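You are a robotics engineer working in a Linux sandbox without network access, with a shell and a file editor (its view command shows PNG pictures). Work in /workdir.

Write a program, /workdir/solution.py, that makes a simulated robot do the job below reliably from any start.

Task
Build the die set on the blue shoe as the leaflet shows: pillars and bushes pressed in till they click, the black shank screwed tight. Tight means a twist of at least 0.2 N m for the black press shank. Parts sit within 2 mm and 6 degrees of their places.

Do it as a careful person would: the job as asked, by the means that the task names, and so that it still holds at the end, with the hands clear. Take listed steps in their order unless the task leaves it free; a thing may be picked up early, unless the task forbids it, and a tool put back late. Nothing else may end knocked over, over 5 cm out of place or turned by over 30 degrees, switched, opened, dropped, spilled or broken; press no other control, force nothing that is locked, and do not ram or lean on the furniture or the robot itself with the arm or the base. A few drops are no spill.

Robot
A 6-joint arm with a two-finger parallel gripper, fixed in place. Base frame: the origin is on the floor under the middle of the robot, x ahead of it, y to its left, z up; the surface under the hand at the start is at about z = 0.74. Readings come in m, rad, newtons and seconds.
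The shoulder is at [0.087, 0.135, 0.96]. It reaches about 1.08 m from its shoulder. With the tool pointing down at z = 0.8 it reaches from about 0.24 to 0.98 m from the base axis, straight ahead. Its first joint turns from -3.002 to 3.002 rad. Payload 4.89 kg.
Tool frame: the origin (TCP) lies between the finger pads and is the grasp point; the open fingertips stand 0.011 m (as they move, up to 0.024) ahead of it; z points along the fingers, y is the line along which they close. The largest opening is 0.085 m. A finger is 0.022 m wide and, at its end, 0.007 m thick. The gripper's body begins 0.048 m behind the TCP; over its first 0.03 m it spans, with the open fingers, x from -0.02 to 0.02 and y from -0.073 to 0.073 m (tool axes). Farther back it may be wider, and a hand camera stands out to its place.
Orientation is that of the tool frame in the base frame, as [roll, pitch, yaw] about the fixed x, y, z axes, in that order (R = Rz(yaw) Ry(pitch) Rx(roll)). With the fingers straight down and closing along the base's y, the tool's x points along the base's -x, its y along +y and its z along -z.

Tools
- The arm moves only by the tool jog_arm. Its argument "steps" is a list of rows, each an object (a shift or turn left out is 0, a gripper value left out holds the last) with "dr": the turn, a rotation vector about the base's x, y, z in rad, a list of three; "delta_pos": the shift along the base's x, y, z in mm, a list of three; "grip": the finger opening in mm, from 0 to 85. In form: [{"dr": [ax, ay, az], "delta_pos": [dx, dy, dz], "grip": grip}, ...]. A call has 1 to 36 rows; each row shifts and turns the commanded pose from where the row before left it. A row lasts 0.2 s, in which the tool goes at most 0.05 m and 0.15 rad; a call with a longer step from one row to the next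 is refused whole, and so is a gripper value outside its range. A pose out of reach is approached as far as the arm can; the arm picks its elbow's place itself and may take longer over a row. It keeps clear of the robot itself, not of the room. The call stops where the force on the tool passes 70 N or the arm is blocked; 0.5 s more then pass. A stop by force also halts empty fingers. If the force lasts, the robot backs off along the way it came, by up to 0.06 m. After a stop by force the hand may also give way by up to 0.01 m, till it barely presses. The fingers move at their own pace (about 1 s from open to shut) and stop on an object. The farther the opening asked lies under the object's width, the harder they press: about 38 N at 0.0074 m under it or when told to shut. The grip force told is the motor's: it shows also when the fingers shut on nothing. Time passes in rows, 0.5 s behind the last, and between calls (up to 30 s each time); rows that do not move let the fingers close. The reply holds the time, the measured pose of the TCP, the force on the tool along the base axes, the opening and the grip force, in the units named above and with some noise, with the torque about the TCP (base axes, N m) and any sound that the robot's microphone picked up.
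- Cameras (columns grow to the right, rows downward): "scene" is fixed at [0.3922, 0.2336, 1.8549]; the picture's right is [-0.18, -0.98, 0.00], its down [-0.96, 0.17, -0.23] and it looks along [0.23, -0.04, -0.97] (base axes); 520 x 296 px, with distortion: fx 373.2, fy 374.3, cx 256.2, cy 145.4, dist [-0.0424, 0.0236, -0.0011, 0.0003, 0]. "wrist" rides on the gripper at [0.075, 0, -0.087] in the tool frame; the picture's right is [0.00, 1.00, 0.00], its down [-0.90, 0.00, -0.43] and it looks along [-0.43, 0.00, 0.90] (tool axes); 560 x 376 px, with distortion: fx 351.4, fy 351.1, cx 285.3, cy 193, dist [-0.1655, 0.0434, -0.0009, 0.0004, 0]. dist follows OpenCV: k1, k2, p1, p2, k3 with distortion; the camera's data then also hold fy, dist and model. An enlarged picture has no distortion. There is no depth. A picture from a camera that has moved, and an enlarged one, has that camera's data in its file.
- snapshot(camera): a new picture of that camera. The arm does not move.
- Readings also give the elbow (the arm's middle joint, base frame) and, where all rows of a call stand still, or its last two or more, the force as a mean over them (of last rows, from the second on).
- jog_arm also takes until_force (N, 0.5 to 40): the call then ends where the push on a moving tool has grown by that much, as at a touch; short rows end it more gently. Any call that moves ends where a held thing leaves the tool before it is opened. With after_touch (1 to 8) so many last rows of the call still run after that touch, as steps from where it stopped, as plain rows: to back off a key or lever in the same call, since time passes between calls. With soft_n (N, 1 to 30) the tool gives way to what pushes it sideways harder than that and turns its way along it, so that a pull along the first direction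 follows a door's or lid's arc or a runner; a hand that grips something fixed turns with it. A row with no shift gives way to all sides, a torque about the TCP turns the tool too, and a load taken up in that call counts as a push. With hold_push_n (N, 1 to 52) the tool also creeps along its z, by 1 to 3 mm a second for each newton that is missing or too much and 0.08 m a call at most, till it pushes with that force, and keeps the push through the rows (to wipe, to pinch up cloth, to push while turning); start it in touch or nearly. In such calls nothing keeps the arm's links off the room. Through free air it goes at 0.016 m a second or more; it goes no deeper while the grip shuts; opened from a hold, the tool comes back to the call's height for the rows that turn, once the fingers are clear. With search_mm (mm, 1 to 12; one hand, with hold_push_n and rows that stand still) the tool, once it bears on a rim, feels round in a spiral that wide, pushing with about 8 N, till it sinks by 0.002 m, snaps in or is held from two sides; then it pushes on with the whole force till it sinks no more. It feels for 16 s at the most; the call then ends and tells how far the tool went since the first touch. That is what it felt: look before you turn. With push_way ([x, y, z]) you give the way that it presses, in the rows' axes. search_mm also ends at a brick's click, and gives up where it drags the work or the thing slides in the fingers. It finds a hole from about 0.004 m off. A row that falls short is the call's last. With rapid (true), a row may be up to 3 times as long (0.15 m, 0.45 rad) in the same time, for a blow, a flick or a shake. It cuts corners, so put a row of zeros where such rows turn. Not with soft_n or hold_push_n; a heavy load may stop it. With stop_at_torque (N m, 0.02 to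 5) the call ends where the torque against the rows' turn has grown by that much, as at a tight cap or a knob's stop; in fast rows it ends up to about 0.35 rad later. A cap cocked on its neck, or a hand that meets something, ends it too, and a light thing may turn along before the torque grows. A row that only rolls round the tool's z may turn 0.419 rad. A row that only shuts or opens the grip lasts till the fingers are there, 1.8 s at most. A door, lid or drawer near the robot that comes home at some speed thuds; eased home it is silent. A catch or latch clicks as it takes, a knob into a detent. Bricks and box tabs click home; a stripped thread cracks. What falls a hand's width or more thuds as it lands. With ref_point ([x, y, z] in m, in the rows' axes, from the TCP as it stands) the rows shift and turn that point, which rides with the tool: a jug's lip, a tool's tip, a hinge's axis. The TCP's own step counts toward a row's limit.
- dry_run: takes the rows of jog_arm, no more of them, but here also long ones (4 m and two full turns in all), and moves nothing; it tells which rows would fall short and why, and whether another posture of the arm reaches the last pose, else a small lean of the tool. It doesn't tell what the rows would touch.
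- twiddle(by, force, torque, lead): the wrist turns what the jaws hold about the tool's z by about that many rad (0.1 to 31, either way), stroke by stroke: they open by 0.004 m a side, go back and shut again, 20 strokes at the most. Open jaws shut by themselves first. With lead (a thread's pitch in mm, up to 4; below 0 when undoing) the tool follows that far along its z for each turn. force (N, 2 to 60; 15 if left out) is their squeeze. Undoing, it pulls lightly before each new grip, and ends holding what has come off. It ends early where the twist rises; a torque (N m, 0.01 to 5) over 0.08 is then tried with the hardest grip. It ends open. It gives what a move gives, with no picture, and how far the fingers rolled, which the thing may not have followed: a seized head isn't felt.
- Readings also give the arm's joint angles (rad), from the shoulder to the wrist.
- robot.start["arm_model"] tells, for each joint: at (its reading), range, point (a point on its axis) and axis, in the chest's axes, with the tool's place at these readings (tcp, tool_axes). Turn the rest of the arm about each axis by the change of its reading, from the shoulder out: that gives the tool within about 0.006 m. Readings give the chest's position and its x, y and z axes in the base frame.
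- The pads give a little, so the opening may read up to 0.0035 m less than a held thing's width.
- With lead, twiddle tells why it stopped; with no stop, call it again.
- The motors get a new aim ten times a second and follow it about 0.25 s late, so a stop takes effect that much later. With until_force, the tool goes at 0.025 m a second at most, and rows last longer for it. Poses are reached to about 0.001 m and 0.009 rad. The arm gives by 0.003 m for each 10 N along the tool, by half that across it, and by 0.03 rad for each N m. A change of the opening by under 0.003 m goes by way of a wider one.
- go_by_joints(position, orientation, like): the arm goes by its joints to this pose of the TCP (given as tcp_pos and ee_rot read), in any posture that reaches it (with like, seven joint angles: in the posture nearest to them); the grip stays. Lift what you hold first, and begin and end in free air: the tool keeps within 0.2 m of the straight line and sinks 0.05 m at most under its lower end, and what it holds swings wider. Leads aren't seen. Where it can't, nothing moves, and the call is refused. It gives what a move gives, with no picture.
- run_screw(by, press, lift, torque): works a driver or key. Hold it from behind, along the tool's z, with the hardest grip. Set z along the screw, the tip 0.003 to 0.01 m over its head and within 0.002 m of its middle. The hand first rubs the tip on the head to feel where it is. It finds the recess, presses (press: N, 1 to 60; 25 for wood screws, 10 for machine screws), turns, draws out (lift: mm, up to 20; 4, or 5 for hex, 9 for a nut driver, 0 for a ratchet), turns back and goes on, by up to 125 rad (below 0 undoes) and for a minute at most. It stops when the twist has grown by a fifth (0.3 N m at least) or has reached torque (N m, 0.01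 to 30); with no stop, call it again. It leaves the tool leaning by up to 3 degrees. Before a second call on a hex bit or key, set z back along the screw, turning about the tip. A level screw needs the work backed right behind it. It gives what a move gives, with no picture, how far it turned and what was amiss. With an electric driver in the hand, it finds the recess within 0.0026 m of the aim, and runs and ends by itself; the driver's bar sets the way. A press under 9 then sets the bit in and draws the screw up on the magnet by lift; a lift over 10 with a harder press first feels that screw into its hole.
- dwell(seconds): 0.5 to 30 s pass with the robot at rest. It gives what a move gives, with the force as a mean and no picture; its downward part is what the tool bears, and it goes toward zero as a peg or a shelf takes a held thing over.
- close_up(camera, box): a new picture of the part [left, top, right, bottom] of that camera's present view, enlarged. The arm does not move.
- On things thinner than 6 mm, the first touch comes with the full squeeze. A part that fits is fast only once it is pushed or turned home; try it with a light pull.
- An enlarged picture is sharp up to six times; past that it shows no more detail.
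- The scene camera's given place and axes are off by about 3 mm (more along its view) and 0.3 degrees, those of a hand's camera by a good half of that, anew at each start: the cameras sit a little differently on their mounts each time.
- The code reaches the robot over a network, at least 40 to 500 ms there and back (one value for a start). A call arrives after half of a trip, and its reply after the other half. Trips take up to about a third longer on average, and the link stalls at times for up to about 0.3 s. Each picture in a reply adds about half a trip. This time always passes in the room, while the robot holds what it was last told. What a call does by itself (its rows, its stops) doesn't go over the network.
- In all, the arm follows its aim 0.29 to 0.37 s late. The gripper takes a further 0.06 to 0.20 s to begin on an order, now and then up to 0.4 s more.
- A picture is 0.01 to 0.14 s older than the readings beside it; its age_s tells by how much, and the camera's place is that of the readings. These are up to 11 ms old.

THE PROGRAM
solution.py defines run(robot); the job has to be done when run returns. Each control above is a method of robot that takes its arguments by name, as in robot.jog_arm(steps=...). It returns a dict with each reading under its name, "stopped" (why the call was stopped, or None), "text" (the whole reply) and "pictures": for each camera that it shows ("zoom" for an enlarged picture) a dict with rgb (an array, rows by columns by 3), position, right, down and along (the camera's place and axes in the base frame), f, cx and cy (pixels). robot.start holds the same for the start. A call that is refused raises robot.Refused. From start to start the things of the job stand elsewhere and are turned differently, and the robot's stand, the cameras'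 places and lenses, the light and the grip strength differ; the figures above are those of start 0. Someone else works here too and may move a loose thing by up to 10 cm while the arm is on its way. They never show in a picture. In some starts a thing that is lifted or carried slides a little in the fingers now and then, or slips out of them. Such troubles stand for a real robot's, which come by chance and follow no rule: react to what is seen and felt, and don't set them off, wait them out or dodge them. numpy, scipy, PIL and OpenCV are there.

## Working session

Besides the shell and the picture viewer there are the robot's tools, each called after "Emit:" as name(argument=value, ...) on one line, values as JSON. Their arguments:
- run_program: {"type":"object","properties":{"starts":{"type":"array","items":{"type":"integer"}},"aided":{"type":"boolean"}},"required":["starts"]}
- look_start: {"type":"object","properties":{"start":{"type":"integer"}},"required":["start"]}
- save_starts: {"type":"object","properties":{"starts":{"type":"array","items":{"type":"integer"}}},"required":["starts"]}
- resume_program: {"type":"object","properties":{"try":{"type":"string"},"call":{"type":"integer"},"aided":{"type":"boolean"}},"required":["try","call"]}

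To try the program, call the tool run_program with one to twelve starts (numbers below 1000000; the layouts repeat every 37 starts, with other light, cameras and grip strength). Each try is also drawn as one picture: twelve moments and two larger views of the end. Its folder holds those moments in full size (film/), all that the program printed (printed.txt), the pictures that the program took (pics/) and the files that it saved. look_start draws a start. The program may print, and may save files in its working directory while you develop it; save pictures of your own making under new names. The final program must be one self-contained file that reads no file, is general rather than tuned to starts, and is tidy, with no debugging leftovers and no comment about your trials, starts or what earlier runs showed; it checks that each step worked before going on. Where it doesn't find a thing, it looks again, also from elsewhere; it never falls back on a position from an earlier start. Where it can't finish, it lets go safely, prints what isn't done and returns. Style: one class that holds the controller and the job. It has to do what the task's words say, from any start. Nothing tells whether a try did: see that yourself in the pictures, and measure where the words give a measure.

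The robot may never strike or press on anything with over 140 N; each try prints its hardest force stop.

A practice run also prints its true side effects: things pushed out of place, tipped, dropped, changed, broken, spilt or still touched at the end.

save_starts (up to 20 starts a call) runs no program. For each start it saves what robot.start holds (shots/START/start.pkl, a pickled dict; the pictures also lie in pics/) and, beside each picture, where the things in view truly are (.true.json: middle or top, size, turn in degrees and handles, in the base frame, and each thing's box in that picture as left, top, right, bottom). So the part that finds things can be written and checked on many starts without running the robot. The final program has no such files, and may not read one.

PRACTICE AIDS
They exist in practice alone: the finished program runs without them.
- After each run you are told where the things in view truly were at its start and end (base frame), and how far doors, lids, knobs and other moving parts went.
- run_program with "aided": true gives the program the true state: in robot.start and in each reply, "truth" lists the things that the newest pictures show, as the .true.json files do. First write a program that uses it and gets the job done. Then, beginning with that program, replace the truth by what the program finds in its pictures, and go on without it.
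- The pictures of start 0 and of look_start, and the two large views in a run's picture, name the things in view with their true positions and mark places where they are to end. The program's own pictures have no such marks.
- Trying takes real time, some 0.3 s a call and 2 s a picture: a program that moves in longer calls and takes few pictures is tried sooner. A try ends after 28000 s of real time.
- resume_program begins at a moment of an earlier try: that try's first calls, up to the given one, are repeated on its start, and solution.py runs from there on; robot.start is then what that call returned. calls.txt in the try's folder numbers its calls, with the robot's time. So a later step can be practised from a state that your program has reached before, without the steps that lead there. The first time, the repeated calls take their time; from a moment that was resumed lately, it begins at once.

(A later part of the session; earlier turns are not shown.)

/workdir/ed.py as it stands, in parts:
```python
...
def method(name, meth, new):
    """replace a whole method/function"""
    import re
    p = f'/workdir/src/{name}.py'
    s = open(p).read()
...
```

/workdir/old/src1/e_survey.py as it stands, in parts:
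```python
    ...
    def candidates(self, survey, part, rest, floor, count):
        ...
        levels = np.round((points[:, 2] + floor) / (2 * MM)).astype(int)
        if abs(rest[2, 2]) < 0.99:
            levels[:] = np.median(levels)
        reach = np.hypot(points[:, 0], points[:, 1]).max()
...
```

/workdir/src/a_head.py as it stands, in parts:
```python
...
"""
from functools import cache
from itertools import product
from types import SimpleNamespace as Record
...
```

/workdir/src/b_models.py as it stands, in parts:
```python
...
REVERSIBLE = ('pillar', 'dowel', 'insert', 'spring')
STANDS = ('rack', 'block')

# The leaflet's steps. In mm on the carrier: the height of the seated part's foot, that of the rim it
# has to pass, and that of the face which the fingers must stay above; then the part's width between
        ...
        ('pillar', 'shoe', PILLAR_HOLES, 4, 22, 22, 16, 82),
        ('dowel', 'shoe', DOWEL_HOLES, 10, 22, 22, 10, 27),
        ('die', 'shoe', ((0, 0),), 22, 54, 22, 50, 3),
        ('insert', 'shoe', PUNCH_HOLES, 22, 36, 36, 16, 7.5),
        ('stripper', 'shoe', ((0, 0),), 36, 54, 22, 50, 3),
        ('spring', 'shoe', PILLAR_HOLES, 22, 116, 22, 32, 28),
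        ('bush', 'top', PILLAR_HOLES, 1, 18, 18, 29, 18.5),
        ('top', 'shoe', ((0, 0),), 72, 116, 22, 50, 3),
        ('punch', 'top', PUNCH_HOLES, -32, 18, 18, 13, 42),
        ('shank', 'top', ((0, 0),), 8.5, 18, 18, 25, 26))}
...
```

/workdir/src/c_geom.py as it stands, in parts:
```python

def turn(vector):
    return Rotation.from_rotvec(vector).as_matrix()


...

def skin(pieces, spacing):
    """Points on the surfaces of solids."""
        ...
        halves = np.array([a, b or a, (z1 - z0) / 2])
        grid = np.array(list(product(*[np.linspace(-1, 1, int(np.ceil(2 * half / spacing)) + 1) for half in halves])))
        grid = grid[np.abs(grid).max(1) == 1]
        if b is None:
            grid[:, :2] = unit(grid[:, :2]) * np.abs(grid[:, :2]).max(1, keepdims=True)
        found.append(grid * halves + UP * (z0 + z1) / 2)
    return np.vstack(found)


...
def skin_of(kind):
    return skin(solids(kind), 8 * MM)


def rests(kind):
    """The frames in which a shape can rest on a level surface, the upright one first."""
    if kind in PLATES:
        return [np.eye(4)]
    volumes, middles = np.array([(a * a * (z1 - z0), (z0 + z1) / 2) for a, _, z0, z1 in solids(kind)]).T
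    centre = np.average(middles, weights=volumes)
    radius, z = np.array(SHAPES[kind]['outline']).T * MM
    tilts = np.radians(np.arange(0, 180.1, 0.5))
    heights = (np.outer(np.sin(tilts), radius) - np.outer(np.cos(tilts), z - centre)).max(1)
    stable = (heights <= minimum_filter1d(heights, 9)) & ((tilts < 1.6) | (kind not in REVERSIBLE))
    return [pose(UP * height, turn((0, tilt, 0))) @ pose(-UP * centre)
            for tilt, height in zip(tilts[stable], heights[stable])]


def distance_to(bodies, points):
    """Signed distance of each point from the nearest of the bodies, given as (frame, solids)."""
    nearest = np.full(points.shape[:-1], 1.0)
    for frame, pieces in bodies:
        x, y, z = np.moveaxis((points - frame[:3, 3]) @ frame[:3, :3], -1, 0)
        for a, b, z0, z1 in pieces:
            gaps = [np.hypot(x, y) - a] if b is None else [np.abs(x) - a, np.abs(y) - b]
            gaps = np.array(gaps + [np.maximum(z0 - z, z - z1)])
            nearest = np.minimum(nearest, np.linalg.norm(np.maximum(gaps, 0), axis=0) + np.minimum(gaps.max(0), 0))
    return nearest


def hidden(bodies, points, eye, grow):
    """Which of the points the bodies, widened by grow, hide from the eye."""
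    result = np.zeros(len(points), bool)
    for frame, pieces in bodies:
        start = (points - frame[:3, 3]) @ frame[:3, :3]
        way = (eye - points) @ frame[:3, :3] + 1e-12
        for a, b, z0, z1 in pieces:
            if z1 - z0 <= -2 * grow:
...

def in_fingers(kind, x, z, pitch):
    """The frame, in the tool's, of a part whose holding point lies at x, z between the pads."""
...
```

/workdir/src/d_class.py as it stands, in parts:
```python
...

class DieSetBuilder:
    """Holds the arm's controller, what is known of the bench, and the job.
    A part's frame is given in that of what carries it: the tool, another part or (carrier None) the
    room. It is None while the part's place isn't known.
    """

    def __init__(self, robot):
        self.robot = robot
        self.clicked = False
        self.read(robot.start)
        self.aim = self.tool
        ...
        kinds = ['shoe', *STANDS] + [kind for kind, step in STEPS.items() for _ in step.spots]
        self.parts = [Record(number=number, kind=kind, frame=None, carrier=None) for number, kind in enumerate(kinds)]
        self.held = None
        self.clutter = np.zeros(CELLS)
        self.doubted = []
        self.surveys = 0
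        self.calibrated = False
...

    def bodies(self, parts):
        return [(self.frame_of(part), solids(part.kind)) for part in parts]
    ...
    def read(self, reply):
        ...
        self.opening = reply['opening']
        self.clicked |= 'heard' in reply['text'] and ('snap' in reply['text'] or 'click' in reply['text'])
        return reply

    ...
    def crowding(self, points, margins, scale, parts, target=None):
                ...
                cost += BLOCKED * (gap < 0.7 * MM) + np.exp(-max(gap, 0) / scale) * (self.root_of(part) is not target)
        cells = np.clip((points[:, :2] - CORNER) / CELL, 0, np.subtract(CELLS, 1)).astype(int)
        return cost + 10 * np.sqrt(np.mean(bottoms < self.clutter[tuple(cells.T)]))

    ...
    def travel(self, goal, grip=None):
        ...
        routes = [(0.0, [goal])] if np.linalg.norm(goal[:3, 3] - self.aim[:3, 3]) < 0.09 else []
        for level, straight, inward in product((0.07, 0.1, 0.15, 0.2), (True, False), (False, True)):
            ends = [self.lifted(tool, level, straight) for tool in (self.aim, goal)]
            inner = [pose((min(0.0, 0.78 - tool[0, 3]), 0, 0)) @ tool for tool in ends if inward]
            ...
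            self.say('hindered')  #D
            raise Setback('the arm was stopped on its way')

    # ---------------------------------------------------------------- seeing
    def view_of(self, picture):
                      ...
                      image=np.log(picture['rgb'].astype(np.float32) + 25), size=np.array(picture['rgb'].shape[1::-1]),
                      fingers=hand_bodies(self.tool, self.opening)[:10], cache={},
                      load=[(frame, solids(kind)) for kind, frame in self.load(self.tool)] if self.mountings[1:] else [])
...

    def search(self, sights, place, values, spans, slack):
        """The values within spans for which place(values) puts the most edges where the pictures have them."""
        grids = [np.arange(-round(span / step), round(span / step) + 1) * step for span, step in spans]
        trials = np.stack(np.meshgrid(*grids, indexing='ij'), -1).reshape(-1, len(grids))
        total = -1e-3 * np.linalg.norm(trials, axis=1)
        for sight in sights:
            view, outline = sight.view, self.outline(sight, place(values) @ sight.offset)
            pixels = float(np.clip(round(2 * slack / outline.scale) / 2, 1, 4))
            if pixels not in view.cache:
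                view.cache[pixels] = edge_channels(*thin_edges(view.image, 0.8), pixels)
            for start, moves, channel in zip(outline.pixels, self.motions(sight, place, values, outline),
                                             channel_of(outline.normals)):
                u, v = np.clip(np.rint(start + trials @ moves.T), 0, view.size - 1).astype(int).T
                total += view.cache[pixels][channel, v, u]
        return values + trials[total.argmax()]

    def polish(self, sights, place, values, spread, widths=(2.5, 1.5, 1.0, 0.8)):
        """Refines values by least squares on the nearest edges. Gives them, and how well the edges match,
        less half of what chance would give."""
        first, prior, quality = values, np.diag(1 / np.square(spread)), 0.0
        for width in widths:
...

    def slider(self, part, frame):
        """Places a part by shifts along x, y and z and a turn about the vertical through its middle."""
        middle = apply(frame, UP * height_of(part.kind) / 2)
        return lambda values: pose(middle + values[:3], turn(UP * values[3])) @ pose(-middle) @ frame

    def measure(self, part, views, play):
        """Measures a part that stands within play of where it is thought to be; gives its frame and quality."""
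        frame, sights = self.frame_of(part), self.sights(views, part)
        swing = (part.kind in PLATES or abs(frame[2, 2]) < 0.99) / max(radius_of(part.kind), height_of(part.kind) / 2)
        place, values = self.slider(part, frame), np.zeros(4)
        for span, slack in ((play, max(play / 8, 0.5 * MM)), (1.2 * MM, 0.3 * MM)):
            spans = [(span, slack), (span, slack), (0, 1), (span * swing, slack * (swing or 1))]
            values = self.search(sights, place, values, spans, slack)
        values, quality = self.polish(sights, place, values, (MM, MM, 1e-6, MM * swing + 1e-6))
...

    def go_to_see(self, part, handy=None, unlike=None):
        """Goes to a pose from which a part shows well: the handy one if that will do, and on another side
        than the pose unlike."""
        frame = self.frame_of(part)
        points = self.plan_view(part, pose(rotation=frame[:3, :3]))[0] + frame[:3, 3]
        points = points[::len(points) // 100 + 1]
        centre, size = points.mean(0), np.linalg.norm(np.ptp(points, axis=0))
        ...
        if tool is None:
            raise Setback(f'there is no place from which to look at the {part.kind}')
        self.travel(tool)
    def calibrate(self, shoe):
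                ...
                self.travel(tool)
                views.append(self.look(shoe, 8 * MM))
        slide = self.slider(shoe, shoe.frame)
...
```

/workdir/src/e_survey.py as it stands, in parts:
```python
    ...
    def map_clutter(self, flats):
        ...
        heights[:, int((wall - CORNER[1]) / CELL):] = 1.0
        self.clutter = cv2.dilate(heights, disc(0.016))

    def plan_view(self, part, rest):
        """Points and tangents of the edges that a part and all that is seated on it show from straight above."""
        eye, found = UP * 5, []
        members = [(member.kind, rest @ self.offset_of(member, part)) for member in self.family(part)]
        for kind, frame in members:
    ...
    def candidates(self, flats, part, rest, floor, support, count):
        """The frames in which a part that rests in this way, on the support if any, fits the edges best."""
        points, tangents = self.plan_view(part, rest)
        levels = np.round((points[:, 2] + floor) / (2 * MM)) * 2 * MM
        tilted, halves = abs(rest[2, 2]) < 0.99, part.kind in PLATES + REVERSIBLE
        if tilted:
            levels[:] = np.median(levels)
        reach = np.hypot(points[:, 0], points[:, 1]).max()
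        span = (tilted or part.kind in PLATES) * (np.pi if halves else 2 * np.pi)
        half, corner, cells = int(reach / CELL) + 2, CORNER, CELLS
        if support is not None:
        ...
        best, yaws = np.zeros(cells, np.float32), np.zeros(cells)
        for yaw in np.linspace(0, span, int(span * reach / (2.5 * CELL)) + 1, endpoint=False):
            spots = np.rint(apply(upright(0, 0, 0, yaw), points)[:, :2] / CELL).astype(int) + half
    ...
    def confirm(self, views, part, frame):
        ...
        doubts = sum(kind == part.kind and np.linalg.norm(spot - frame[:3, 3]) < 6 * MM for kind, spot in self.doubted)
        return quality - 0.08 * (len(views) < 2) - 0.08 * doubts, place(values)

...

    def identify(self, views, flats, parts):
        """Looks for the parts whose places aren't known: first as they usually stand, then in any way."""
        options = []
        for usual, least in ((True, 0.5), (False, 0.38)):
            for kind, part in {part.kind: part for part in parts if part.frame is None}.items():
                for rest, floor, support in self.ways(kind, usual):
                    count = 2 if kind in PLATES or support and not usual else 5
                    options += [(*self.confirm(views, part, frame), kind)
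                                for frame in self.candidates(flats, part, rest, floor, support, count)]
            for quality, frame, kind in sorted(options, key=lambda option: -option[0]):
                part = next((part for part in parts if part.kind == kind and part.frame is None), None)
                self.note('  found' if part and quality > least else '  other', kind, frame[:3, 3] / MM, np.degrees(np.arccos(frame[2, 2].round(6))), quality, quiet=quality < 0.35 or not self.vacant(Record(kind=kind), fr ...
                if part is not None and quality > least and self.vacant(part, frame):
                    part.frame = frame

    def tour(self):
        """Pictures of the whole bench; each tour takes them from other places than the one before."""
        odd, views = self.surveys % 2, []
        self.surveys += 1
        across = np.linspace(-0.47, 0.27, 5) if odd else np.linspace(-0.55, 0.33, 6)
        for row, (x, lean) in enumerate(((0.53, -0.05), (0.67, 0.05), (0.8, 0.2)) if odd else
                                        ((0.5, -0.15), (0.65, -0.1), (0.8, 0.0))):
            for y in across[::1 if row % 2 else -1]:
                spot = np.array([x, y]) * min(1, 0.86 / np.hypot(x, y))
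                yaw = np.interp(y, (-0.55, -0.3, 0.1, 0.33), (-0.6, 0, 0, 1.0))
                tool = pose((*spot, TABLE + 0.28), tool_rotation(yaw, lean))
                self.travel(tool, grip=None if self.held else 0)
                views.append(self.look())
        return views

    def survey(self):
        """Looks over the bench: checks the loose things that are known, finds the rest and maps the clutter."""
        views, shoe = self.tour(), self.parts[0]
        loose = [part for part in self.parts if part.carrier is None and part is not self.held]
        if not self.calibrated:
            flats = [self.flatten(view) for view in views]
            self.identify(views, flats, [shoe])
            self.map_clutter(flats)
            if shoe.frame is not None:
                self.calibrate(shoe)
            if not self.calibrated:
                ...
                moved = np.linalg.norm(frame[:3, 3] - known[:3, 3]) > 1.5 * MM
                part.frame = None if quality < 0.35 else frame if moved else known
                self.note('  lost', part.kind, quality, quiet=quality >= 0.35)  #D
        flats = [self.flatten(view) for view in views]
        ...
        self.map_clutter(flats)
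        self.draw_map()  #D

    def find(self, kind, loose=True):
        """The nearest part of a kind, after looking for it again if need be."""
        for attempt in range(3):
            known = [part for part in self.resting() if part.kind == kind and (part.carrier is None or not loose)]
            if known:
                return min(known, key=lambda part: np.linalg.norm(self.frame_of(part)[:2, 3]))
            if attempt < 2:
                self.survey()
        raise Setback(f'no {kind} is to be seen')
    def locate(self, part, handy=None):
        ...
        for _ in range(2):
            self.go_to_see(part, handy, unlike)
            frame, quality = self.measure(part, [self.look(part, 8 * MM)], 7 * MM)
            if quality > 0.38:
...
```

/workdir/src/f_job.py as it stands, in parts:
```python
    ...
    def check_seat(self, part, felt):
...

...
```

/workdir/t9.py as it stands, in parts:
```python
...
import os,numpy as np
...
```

View /workdir/v/a.png

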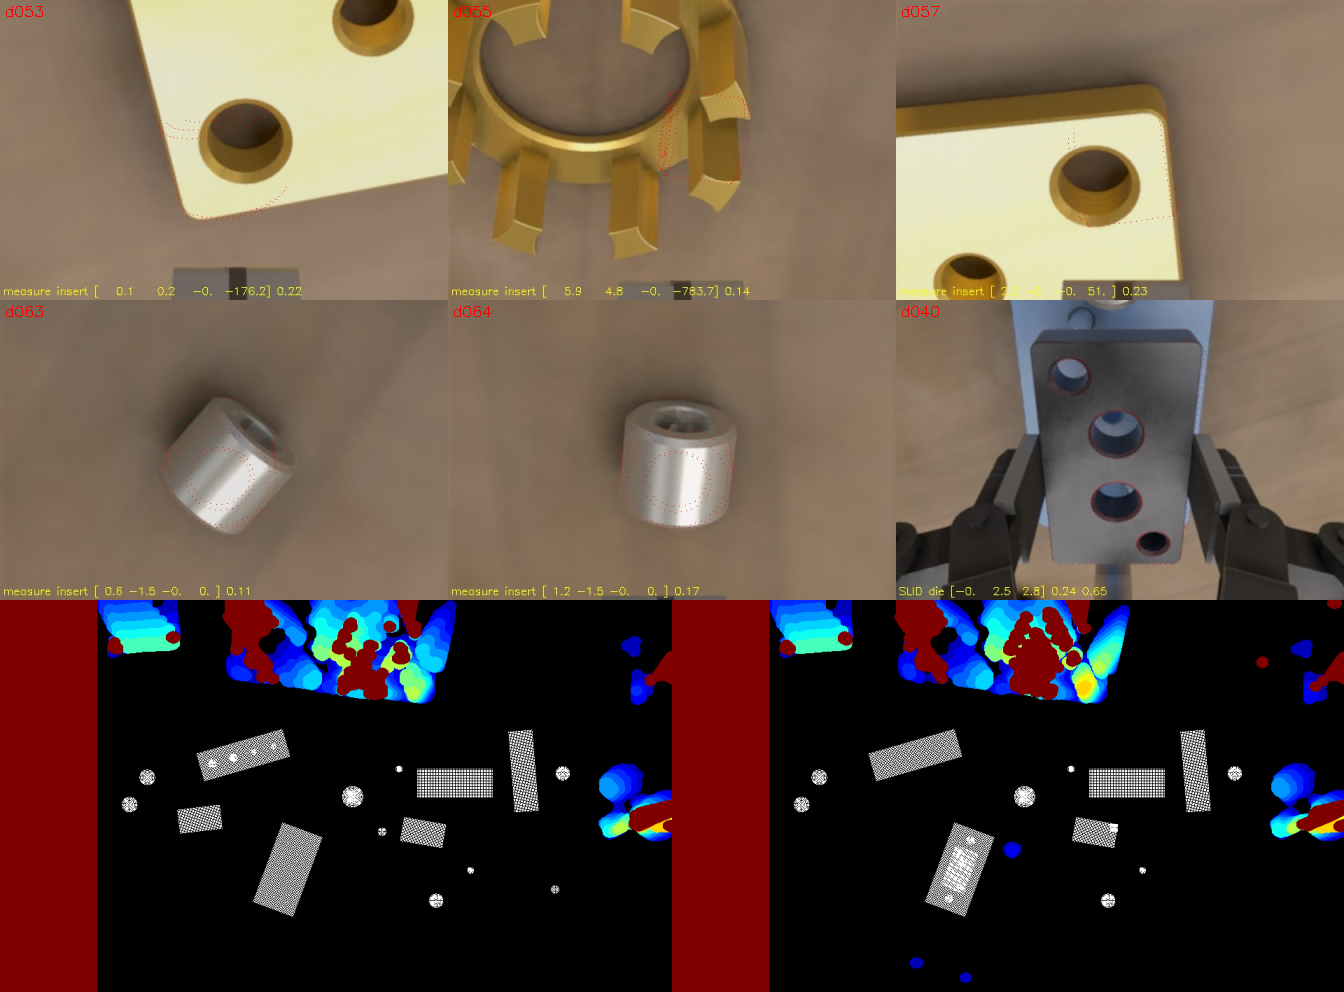

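```bash
cd /workdir && cp -r src old/src2 && python3 - <<'E'
from ed import *
# ---------------- geometry
sub('c_geom', '''def skin(pieces, spacing):''', '''def reach_of(kind):
    """The distance from a shape's middle to its farthest corner."""
    return np.hypot(radius_of(kind), height_of(kind) / 2)


def middle_of(kind, frame):
    return apply(frame, UP * height_of(kind) / 2)


def skin(pieces, spacing):''')
method('c_geom', 'rests', '''
def rests(kind):
    """The rotations in which a shape can rest on a level surface, the upright one first."""
    if kind in PLATES:
        return [np.eye(3)]
    volumes, middles = np.array([(a * a * (z1 - z0), (z0 + z1) / 2) for a, _, z0, z1 in solids(kind)]).T
    radius, z = np.array(SHAPES[kind]['outline']).T * MM
    tilts = np.radians(np.arange(0, 180.1, 0.5))
    heights = (np.outer(np.sin(tilts), radius) - np.outer(np.cos(tilts), z - np.average(middles, weights=volumes))).max(1)
    stable = (heights <= minimum_filter1d(heights, 9)) & ((tilts < 1.6) | (kind not in REVERSIBLE))
    return [turn((0, tilt, 0)) for tilt in tilts[stable]]


def leanings(kind, step):
    """Rotations, about a step apart, in which a shape may lean on something."""
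    if kind not in PLATES:
        return [turn((0, tilt, 0)) for tilt in np.arange(step, np.pi / 2 if kind in REVERSIBLE else np.pi, step)]
    return [turn((*tilt, 0)) for tilt in product(1.5 * step * np.arange(-4, 5), repeat=2)
            if 0 < np.hypot(*tilt) < 0.025 / reach_of(kind)]


def headings(kind, rotation, step):
    """The turns about the vertical, about a step apart, that make a shape in this rotation look different."""
    span = np.pi if kind in PLATES or kind in REVERSIBLE and abs(rotation[2, 2]) < 0.01 else 2 * np.pi
    swing = 1.0 if kind in PLATES else np.hypot(*rotation[:2, 2])
    return np.linspace(0, span, int(span * swing / step) + 1, endpoint=False)


def laid(kind, rotation, spot=(0, 0), floor=0.0, yaw=0.0):
    """The frame of a shape in this rotation whose middle is over a spot and whose lowest point is on a floor."""
    frame = pose(rotation=turn(UP * yaw) @ rotation) @ pose(-UP * height_of(kind) / 2)
    return pose((*spot[:2], floor - apply(frame, skin_of(kind))[:, 2].min())) @ frame
''')
sub('c_geom', '''        if b is None:
            grid[:, :2] = unit(grid[:, :2]) * np.abs(grid[:, :2]).max(1, keepdims=True)
''', '''        if b is None:
            grid[:, :2] = unit(grid[:, :2]) * np.abs(grid[:, :2]).max(1, keepdims=True)
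''')
sub('c_geom', "product(*[np.linspace(-1, 1, int(np.ceil(2 * half / spacing)) + 1) for half in halves])", "product(*[np.linspace(-1, 1, 2 * int(np.ceil(half / spacing)) + 1) for half in halves])")
sub('c_geom', "return skin(solids(kind), 8 * MM)", "return skin(solids(kind), 9 * MM)")
sub('c_geom', '''def in_fingers(kind''', '''def grip_zone(kind):
    """The stretch of a turned part's axis along which it is as wide as the fingers take it."""
    return np.percentile([solid[2:] for solid in solids(kind) if abs(2 * solid[0] - STEPS[kind].width) < MM], (0, 100))


def in_fingers(kind''')
sub('b_models', "('dowel', 'shoe', DOWEL_HOLES, 10, 22, 22, 10, 27)", "('dowel', 'shoe', DOWEL_HOLES, 10, 22, 22, 10, 24)")
sub('b_models', "22, 36, 36, 16, 7.5)", "22, 36, 36, 16, 5.5)")
sub('b_models', "1, 18, 18, 29, 18.5)", "1.8, 18, 18, 29, 16)")
sub('b_models', "-32, 18, 18, 13, 42)", "-32, 18, 18, 13, 38)")

# ---------------- class
sub('d_class', "        self.clicked = False\n        self.read", "        self.heard = []\n        self.read")
sub('d_class', "self.parts = [Record(number=number, kind=kind, frame=None, carrier=None) for number, kind in enumerate(kinds)]",
    "self.parts = [Record(number=number, kind=kind, frame=None, carrier=None, last=None)\n                      for number, kind in enumerate(kinds)]")
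sub('d_class', "        self.clutter = np.zeros(CELLS)\n", "        self.clutter = np.zeros(CELLS)\n        self.fixtures = None\n")
sub('d_class', "    room. It is None while the part's place isn't known.\n", "    room. It is None while the part's place isn't known; last is then where it went missing.\n")
sub('d_class', "        self.clicked |= 'heard' in reply['text'] and ('snap' in reply['text'] or 'click' in reply['text'])\n",
    "        self.heard += re.findall('snap|click|pop', ' '.join(re.findall('heard:.*', reply['text'])))\n")
sub('a_head', "from functools", "import re\nfrom functools")
sub('d_class', '''    def bodies(self, parts):''', '''    def missing(self):
        return [part for part in self.parts if part.frame is None and part.kind not in STANDS]

    def lose(self, part):
        part.last = middle_of(part.kind, self.frame_of(part))
        part.frame, part.carrier = None, None
        self.held = None if part is self.held else self.held

    def points_of(self, part):
        return apply(self.frame_of(part), skin_of(part.kind))

    def bodies(self, parts):''')
sub('d_class', '''        for level, straight, inward in product((0.07, 0.1, 0.15, 0.2), (True, False), (False, True)):
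''', '''        levels = (0.15, 0.2) if self.missing() else (0.04, 0.07, 0.1, 0.15, 0.2)
        for level, straight, inward in product(levels, (True, False), (False, True)):
''')
sub('d_class', '''            raise Setback('the arm was stopped on its way')
''', '''            self.check_grip()
            raise Setback('the arm was stopped on its way')
''')
method('d_class', 'look', '''
    def look(self, points=None, margin=8 * MM):
        """A picture from the hand camera, enlarged round the points if any are given."""
        if points is not None:
            pixels = np.vstack([self.foresee(self.tool, points + margin * axis) for axis in (*np.eye(3), *-np.eye(3))])
            size = self.lens.size
            pixels = np.clip(pixels, 0, size)
            share = np.clip((np.ptp(pixels, axis=0) / size).max(), 1 / 5, 1)
            corner = np.clip((pixels.min(0) + pixels.max(0) - share * size) / 2, 0, (1 - share) * size)
            if share < 0.9:
                box = [*corner.tolist(), *(corner + share * size).tolist()]
                return self.view_of(self.robot.close_up(camera='wrist', box=box)['pictures']['zoom'])
        return self.view_of(self.robot.snapshot(camera='wrist')['pictures']['wrist'])
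''')
method('d_class', 'search', '''
    def search(self, sights, place, values, spans, slack):
        """The values within spans for which place(values) puts the most edges where the pictures have them,
        and a score for them. Where a view marks edges as known, they don't count."""
        grids = [np.arange(-round(span / step), round(span / step) + 1) * step for span, step in spans]
        trials = np.stack(np.meshgrid(*grids, indexing='ij')).reshape(len(grids), -1).astype(np.float32)
        total = -1e-3 * np.linalg.norm(trials, axis=0)
        for sight in sights:
            view, outline = sight.view, self.outline(sight, place(values) @ sight.offset)
            pixels = float(np.clip(round(2 * slack / outline.scale) / 2, 1, 4))
            if pixels not in view.cache:
                strength, angle = thin_edges(view.image, 0.8)
                view.cache[pixels] = edge_channels(strength * (view.known == 0), angle, pixels)
            moves = self.motions(sight, place, values, outline).astype(np.float32)
            starts, channels = (outline.pixels[..., None] + 0.5).astype(np.float32), channel_of(outline.normals)
            for chunk in np.array_split(np.arange(len(moves)), len(moves) * len(total) // 200000 + 1):
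                spots = np.clip((starts[chunk] + moves[chunk] @ trials).astype(np.int32), 0, view.size[:, None] - 1)
                total += view.cache[pixels][channels[chunk, None], spots[:, 1], spots[:, 0]].sum(0) / 255 - 0.3 * len(chunk)
        return values + trials[:, total.argmax()], total.max()
''')
sub('d_class', "fingers=hand_bodies(self.tool, self.opening)[:10], cache={},", "fingers=hand_bodies(self.tool, self.opening)[:10], cache={}, known=0,")
method('d_class', 'slider', '''
    def slider(self, part, frame):
        """Places a part by up to six values: shifts along x, y and z, and turns of its middle about z, y and x."""
        middle = middle_of(part.kind, frame)

        def place(values):
            values = np.concatenate([values, np.zeros(6 - len(values))])
            return pose(middle + values[:3], turn(values[:2:-1])) @ pose(-middle) @ frame
        return place
''')
sub('d_class', "values = self.search(sights, place, values, spans, slack)", "values = self.search(sights, place, values, spans, slack)[0]")
sub('d_class', '''    def go_to_see(self, part, handy=None, unlike=None):
        """Goes to a pose from which a part shows well: the handy one if that will do, and on another side
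        than the pose unlike."""
        frame = self.frame_of(part)
        points = self.plan_view(part, pose(rotation=frame[:3, :3]))[0] + frame[:3, 3]
''', '''    def look_at(self, part, handy=None, unlike=None):
        frame = self.frame_of(part)
        self.go_to_see(self.plan_view(part, pose(rotation=frame[:3, :3]))[0] + frame[:3, 3], handy, unlike)
        return self.look(self.points_of(part))

    def go_to_see(self, points, handy=None, unlike=None):
        """Goes to a pose from which the points show well: the handy one if that will do, and on another side
        than the pose unlike."""
''')
sub('d_class', "raise Setback(f'there is no place from which to look at the {part.kind}')", "raise Setback(f'there is no place from which to look at {centre.round(2)}')")
sub('d_class', "views.append(self.look(shoe, 8 * MM))", "views.append(self.look(self.points_of(shoe)))")

# ---------------- survey
sub('e_survey', '''        self.clutter = cv2.dilate(heights, disc(0.016))
''', '''        self.clutter = cv2.dilate(heights, disc(0.016))

    def is_fixture(self, point):
        """Whether a point lies in clutter that was there while all parts were accounted for."""
        return self.fixtures is not None and self.fixtures[cells_of(point)]
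''')
sub('c_geom', '''def turn(vector):''', '''def cells_of(points):
    """The indices of the bench's cells under points."""
    return tuple(np.clip((points[..., :2] - CORNER) / CELL, 0, np.subtract(CELLS, 1)).astype(int).T)


def turn(vector):''')
sub('d_class', '''        cells = np.clip((points[:, :2] - CORNER) / CELL, 0, np.subtract(CELLS, 1)).astype(int)
        return cost + 10 * np.sqrt(np.mean(bottoms < self.clutter[tuple(cells.T)]))''', '''        return cost + 10 * np.sqrt(np.mean(bottoms < self.clutter[cells_of(points)]))''')
sub('e_survey', '''        points, tangents = self.plan_view(part, rest)
        levels''', '''        rest = laid(part.kind, rest)
        points, tangents = self.plan_view(part, rest)
        levels''')
sub('e_survey', '''        tilted, halves = abs(rest[2, 2]) < 0.99, part.kind in PLATES + REVERSIBLE
        if tilted:
''', '''        if abs(rest[2, 2]) < 0.99:
''')
sub('e_survey', '''        span = (tilted or part.kind in PLATES) * (np.pi if halves else 2 * np.pi)
''', '')
sub('e_survey', "np.linspace(0, span, int(span * reach / (2.5 * CELL)) + 1, endpoint=False)", "headings(part.kind, rest, 2.5 * CELL / reach)")
sub('e_survey', "        return quality - 0.08 * (len(views) < 2) - 0.08 * doubts, place(values)", "        return quality - 0.08 * ((len(views) < 2) + doubts + 2 * self.is_fixture(frame[:3, 3])), place(values)")
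method('e_survey', 'ways', '''
    def floors(self, kind, plates):
        """The heights over the bench at which a kind may stand on, or in, each of the plates."""
        return [(self.frame_of(plate)[2, 3] + height_of(plate.kind) - TABLE - depth, plate) for plate in plates
                for depth in [0.0] + [18 * MM] * (plate.kind in STANDS and kind in RACKED) + [9.5 * MM] * (kind == 'shank')]
''')
method('e_survey', 'identify', '''
    def identify(self, views, flats, parts):
        """Looks for the parts whose places aren't known, as they usually stand: upright on the bench or in a stand."""
        options, stands = [], [part for part in self.resting() if part.kind in STANDS]
        for kind, part in {part.kind: part for part in parts if part.frame is None}.items():
            for floor, stand in [(0.0, None)] + [(10 * MM, stand) for stand in stands if kind in RACKED]:
                options += [(*self.confirm(views, part, frame), kind)
                            for frame in self.candidates(flats, part, np.eye(3), floor, stand, 2 if kind in PLATES else 5)]
        for quality, frame, kind in sorted(options, key=lambda option: -option[0]):
            part = next((part for part in parts if part.kind == kind and part.frame is None), None)
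            self.note('  found' if part and quality > 0.5 else '  other', kind, frame[:3, 3] / MM, quality, quiet=quality < 0.42 or not self.vacant(Record(kind=kind), frame) or not part)  #D
            if part is not None and quality > 0.5 and self.vacant(part, frame):
                part.frame = frame

    def leads(self, views, flats, part):
        """Spots at which a missing part may be, the likeliest first: blobs that nothing explains, rough matches
        in any rest on the bench or on a plate, and the surroundings of where it went missing."""
        kind, found = part.kind, []
        fresh = (self.clutter > 0) & (True if self.fixtures is None else ~self.fixtures)
        _, _, stats, centres = cv2.connectedComponentsWithStats(fresh.astype(np.uint8))
        for (*_, width, length, area), centre in zip(stats[1:], centres[1:]):
            misfit = abs(np.log(max(width, length) * CELL / (2 * reach_of(kind) + 0.015)))
            found += [(0.62 - 0.3 * misfit, CORNER + centre[::-1] * CELL)] * (area > 60)
        plates = [other for other in self.resting() if other.kind in PLATES]
        for rest, (floor, plate) in product(rests(kind), [(0.0, None)] + self.floors(kind, plates) * (kind not in PLATES)):
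            for frame in self.candidates(flats, part, rest, floor, plate, 1 if plate else 4):
                quality, frame = self.confirm(views, part, frame)
                found.append((quality, middle_of(kind, frame)[:2]))
        if part.last is not None:
            found += [(0.3, part.last[:2] + offset) for offset in product(0.035 * np.arange(-2, 3), repeat=2)]
            found = [(rank - np.linalg.norm(spot - part.last[:2]), spot) for rank, spot in found]
        spots = []
        for rank, spot in sorted(found, key=lambda lead: -lead[0]):
            if np.hypot(*spot) < 1.1 and all(np.linalg.norm(spot - other) > 0.015 for other in spots):
                spots.append(spot)
                self.note('  lead', spot / MM, rank, quiet=len(spots) > 5)  #D
        return spots

    def examine(self, part, spot):
        """Looks at a spot from two sides and fits a missing part there, as it may rest or lean.
        Tells whether it is there."""
        kind, reach, views = part.kind, reach_of(part.kind), []
        plates = [other for other in self.resting() if other.kind in PLATES and distance_to(
            self.bodies([other]), np.array([[*spot[:2], self.frame_of(other)[2, 3]]])) < 0.02]
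        floors = {0.0} | {round(floor, 4) for floor, _ in self.floors(kind, plates)}
        area = np.vstack([ring(*spot[:2], TABLE + floor + MM, reach + 0.015, 0.01)[0] for floor in (0, max(floors))])
        for _ in range(2):
            self.go_to_see(area, unlike=self.aim if views else None)
            views.append(self.look(area))
            self.mark_known(views[-1])
        sights = self.sights(views, part)
        open_sights = [Record(**{**vars(sight), 'others': []}) for sight in sights]
        slack = 0.8 * MM + reach / 50
        step, fits = 2.5 * slack / reach, [(0.42, None)]
        for give, rotations in ((1e-6, rests(kind)), (2 * MM, leanings(kind, step))):
            rough = []
            for floor, rotation in product(floors, rotations):
                for yaw in headings(kind, rotation, step):
                    place = self.slider(part, laid(kind, rotation, spot, TABLE + floor, yaw))
                    values, score = self.search(open_sights, place, np.zeros(2), [(0.022, 1.5 * slack)] * 2, slack)
                    rough.append((score, place(values)))
            rough = (frame for _, frame in sorted(rough, key=lambda fit: -fit[0]) if self.vacant(part, frame))
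            for frame in islice(rough, 8):
                place, spread = self.slider(part, frame), np.array([2 * MM, 2 * MM, give, 2 * MM, give, give])
                spread[3:] /= reach
                values, quality = self.polish(sights, place, np.zeros(6), spread, (6, 5, 4, 3, 2, 1.5, 1))
                shown, whole = (sum(len(self.outline(sight, place(values) @ sight.offset).local) for sight in group)
                                for group in (sights, open_sights))
                fits.append((quality * min(1, 2 * shown / max(whole, 1)) - 20 * give, place(values)))
            quality, part.frame = max(fits, key=lambda fit: fit[0])
            best = max(fits[1:], key=lambda fit: fit[0], default=(0, np.eye(4)))  #D
            self.note('examine', kind, spot[:2] / MM, 'lean' if give > MM else 'rest', best[0], middle_of(kind, best[1]) / MM, np.degrees(np.arccos(best[1][2, 2].round(6))), views=views * int(best[0] > 0.3), sights=sights, frame=best[1])  #D
            if quality > 0.5:
                break
            part.frame = part.frame if give > MM else None
        return part.frame is not None

    def mark_known(self, view):
        """Marks the edges of the known parts in a view."""
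        view.known = np.zeros(view.size[::-1], np.uint8)
        for part in self.resting():
            for pixel in self.outline(self.sights([view], part, [part])[0], self.frame_of(part)).pixels:
                cv2.circle(view.known, pixel.round().astype(int).tolist(), 4, 1, -1)
''')
sub('a_head', "from itertools import product", "from itertools import islice, product")
sub('b_models', "STANDS = ('rack', 'block')\n", "STANDS = ('rack', 'block')\nRACKED = ('pillar', 'dowel', 'punch')\n")
sub('e_survey', '''                part.frame = None if quality < 0.35 else frame if moved else known
''', '''                part.frame = frame if moved else known
                if quality < 0.35:
                    self.lose(part)
''')
sub('e_survey', '''        self.draw_map()  #D
''', '''        self.draw_map()  #D
        if self.fixtures is None and not self.missing():
            self.fixtures = cv2.dilate(self.clutter, np.ones((9, 9))) > 0
        for part in self.missing():
            for spot in self.leads(views, flats, part)[:3 + 3 * rounds]:
                with suppress(Setback):
                    if self.examine(part, spot):
                        self.map_clutter(flats)
                        break
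''')
sub('a_head', "from functools", "from contextlib import suppress\nfrom functools")
sub('e_survey', '''    def survey(self):
        """Looks over the bench: checks the loose things that are known, finds the rest and maps the clutter."""''',
'''    def survey(self, rounds):
        """Looks over the bench: checks the loose things that are known, finds the rest and maps the clutter.
        The more rounds have failed, the more leads it follows."""''')
method('e_survey', 'find', '''
    def take_stock(self):
        """Looks for all missing parts: first where they went missing, then all over the bench."""
        for part in self.missing():
            if part.last is not None:
                with suppress(Setback):
                    self.examine(part, part.last)
        for rounds in range(3):
            if self.missing():
                self.survey(rounds)
        for part in self.missing():
            part.last = None

    def find(self, kind, loose=True):
        """The nearest part of a kind, after looking for it again if need be."""
        for again in (False, True):
            if again:
                self.take_stock()
            known = [part for part in self.resting() if part.kind == kind and (part.carrier is None or not loose)]
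            if known:
                return min(known, key=lambda part: np.linalg.norm(self.frame_of(part)[:2, 3]))
        raise Impasse(f'no {kind} is to be seen')
''')
sub('d_class', '''class DieSetBuilder:''', '''class Impasse(Exception):
    """The job can't go on."""


class DieSetBuilder:''')
sub('e_survey', '''            self.go_to_see(part, handy, unlike)
            frame, quality = self.measure(part, [self.look(part, 8 * MM)], 7 * MM)
''', '''            frame, quality = self.measure(part, [self.look_at(part, handy, unlike)], 7 * MM)
''')
sub('e_survey', '''        part.frame = None
        raise Setback(f'the {part.kind} is not where it was seen')''', '''        self.lose(part)
        raise Setback(f'the {part.kind} is not where it was seen')''')
E
grep -n "rests(\|self.look(\|go_to_see(\|self.search(\|clicked" src/[d-f]*.py
```

```text
src/d_class.py:372:            values = self.search(sights, place, values, spans, slack)[0]
src/d_class.py:382:        self.go_to_see(self.plan_view(part, pose(rotation=frame[:3, :3]))[0] + frame[:3, 3], handy, unlike)
src/d_class.py:383:        return self.look(self.points_of(part))
src/d_class.py:385:    def go_to_see(self, points, handy=None, unlike=None):
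src/d_class.py:423:                views.append(self.look(self.points_of(shoe)))
src/e_survey.py:151:        for rest, (floor, plate) in product(rests(kind), [(0.0, None)] + self.floors(kind, plates) * (kind not in PLATES)):
src/e_survey.py:174:            self.go_to_see(area, unlike=self.aim if views else None)
src/e_survey.py:175:            views.append(self.look(area))
src/e_survey.py:181:        for give, rotations in ((1e-6, rests(kind)), (2 * MM, leanings(kind, step))):
src/e_survey.py:186:                    values, score = self.search(open_sights, place, np.zeros(2), [(0.022, 1.5 * slack)] * 2, slack)
src/e_survey.py:223:                views.append(self.look())
src/f_job.py:69:        view = self.look(part, 4 * MM)
src/f_job.py:90:            values = self.search(sights, place, values, ranges, span / 14)
src/f_job.py:102:        view = self.look(part, 8 * MM)
src/f_job.py:142:        for (cost, spot), rest, spin, yaw in product(self.free_spots(part.kind), rests(part.kind), (0, np.pi),
src/f_job.py:207:        self.go_to_see(plate)
src/f_job.py:208:        plate.frame = self.measure(plate, [self.look(plate, 0.03)], 0.02)[0]
src/f_job.py:301:        self.clicked = False
src/f_job.py:341:            if gap > 1.5 * MM or step.clicks and not self.clicked:
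src/f_job.py:354:        self.note('pressed', gap / MM, self.clicked)  #D
src/f_job.py:362:            self.go_to_see(part, backed(self.aim, 0.03), unlike)
src/f_job.py:363:            sights, place = self.sights([self.look(part, 8 * MM)], part), self.slider(part, frame)
src/f_job.py:364:            values = self.search(sights, place, np.r_[6 * MM * UP, 0], [(0, 1), (0, 1), (7 * MM, 0.4 * MM), (0, 1)], 0.4 * MM)
```

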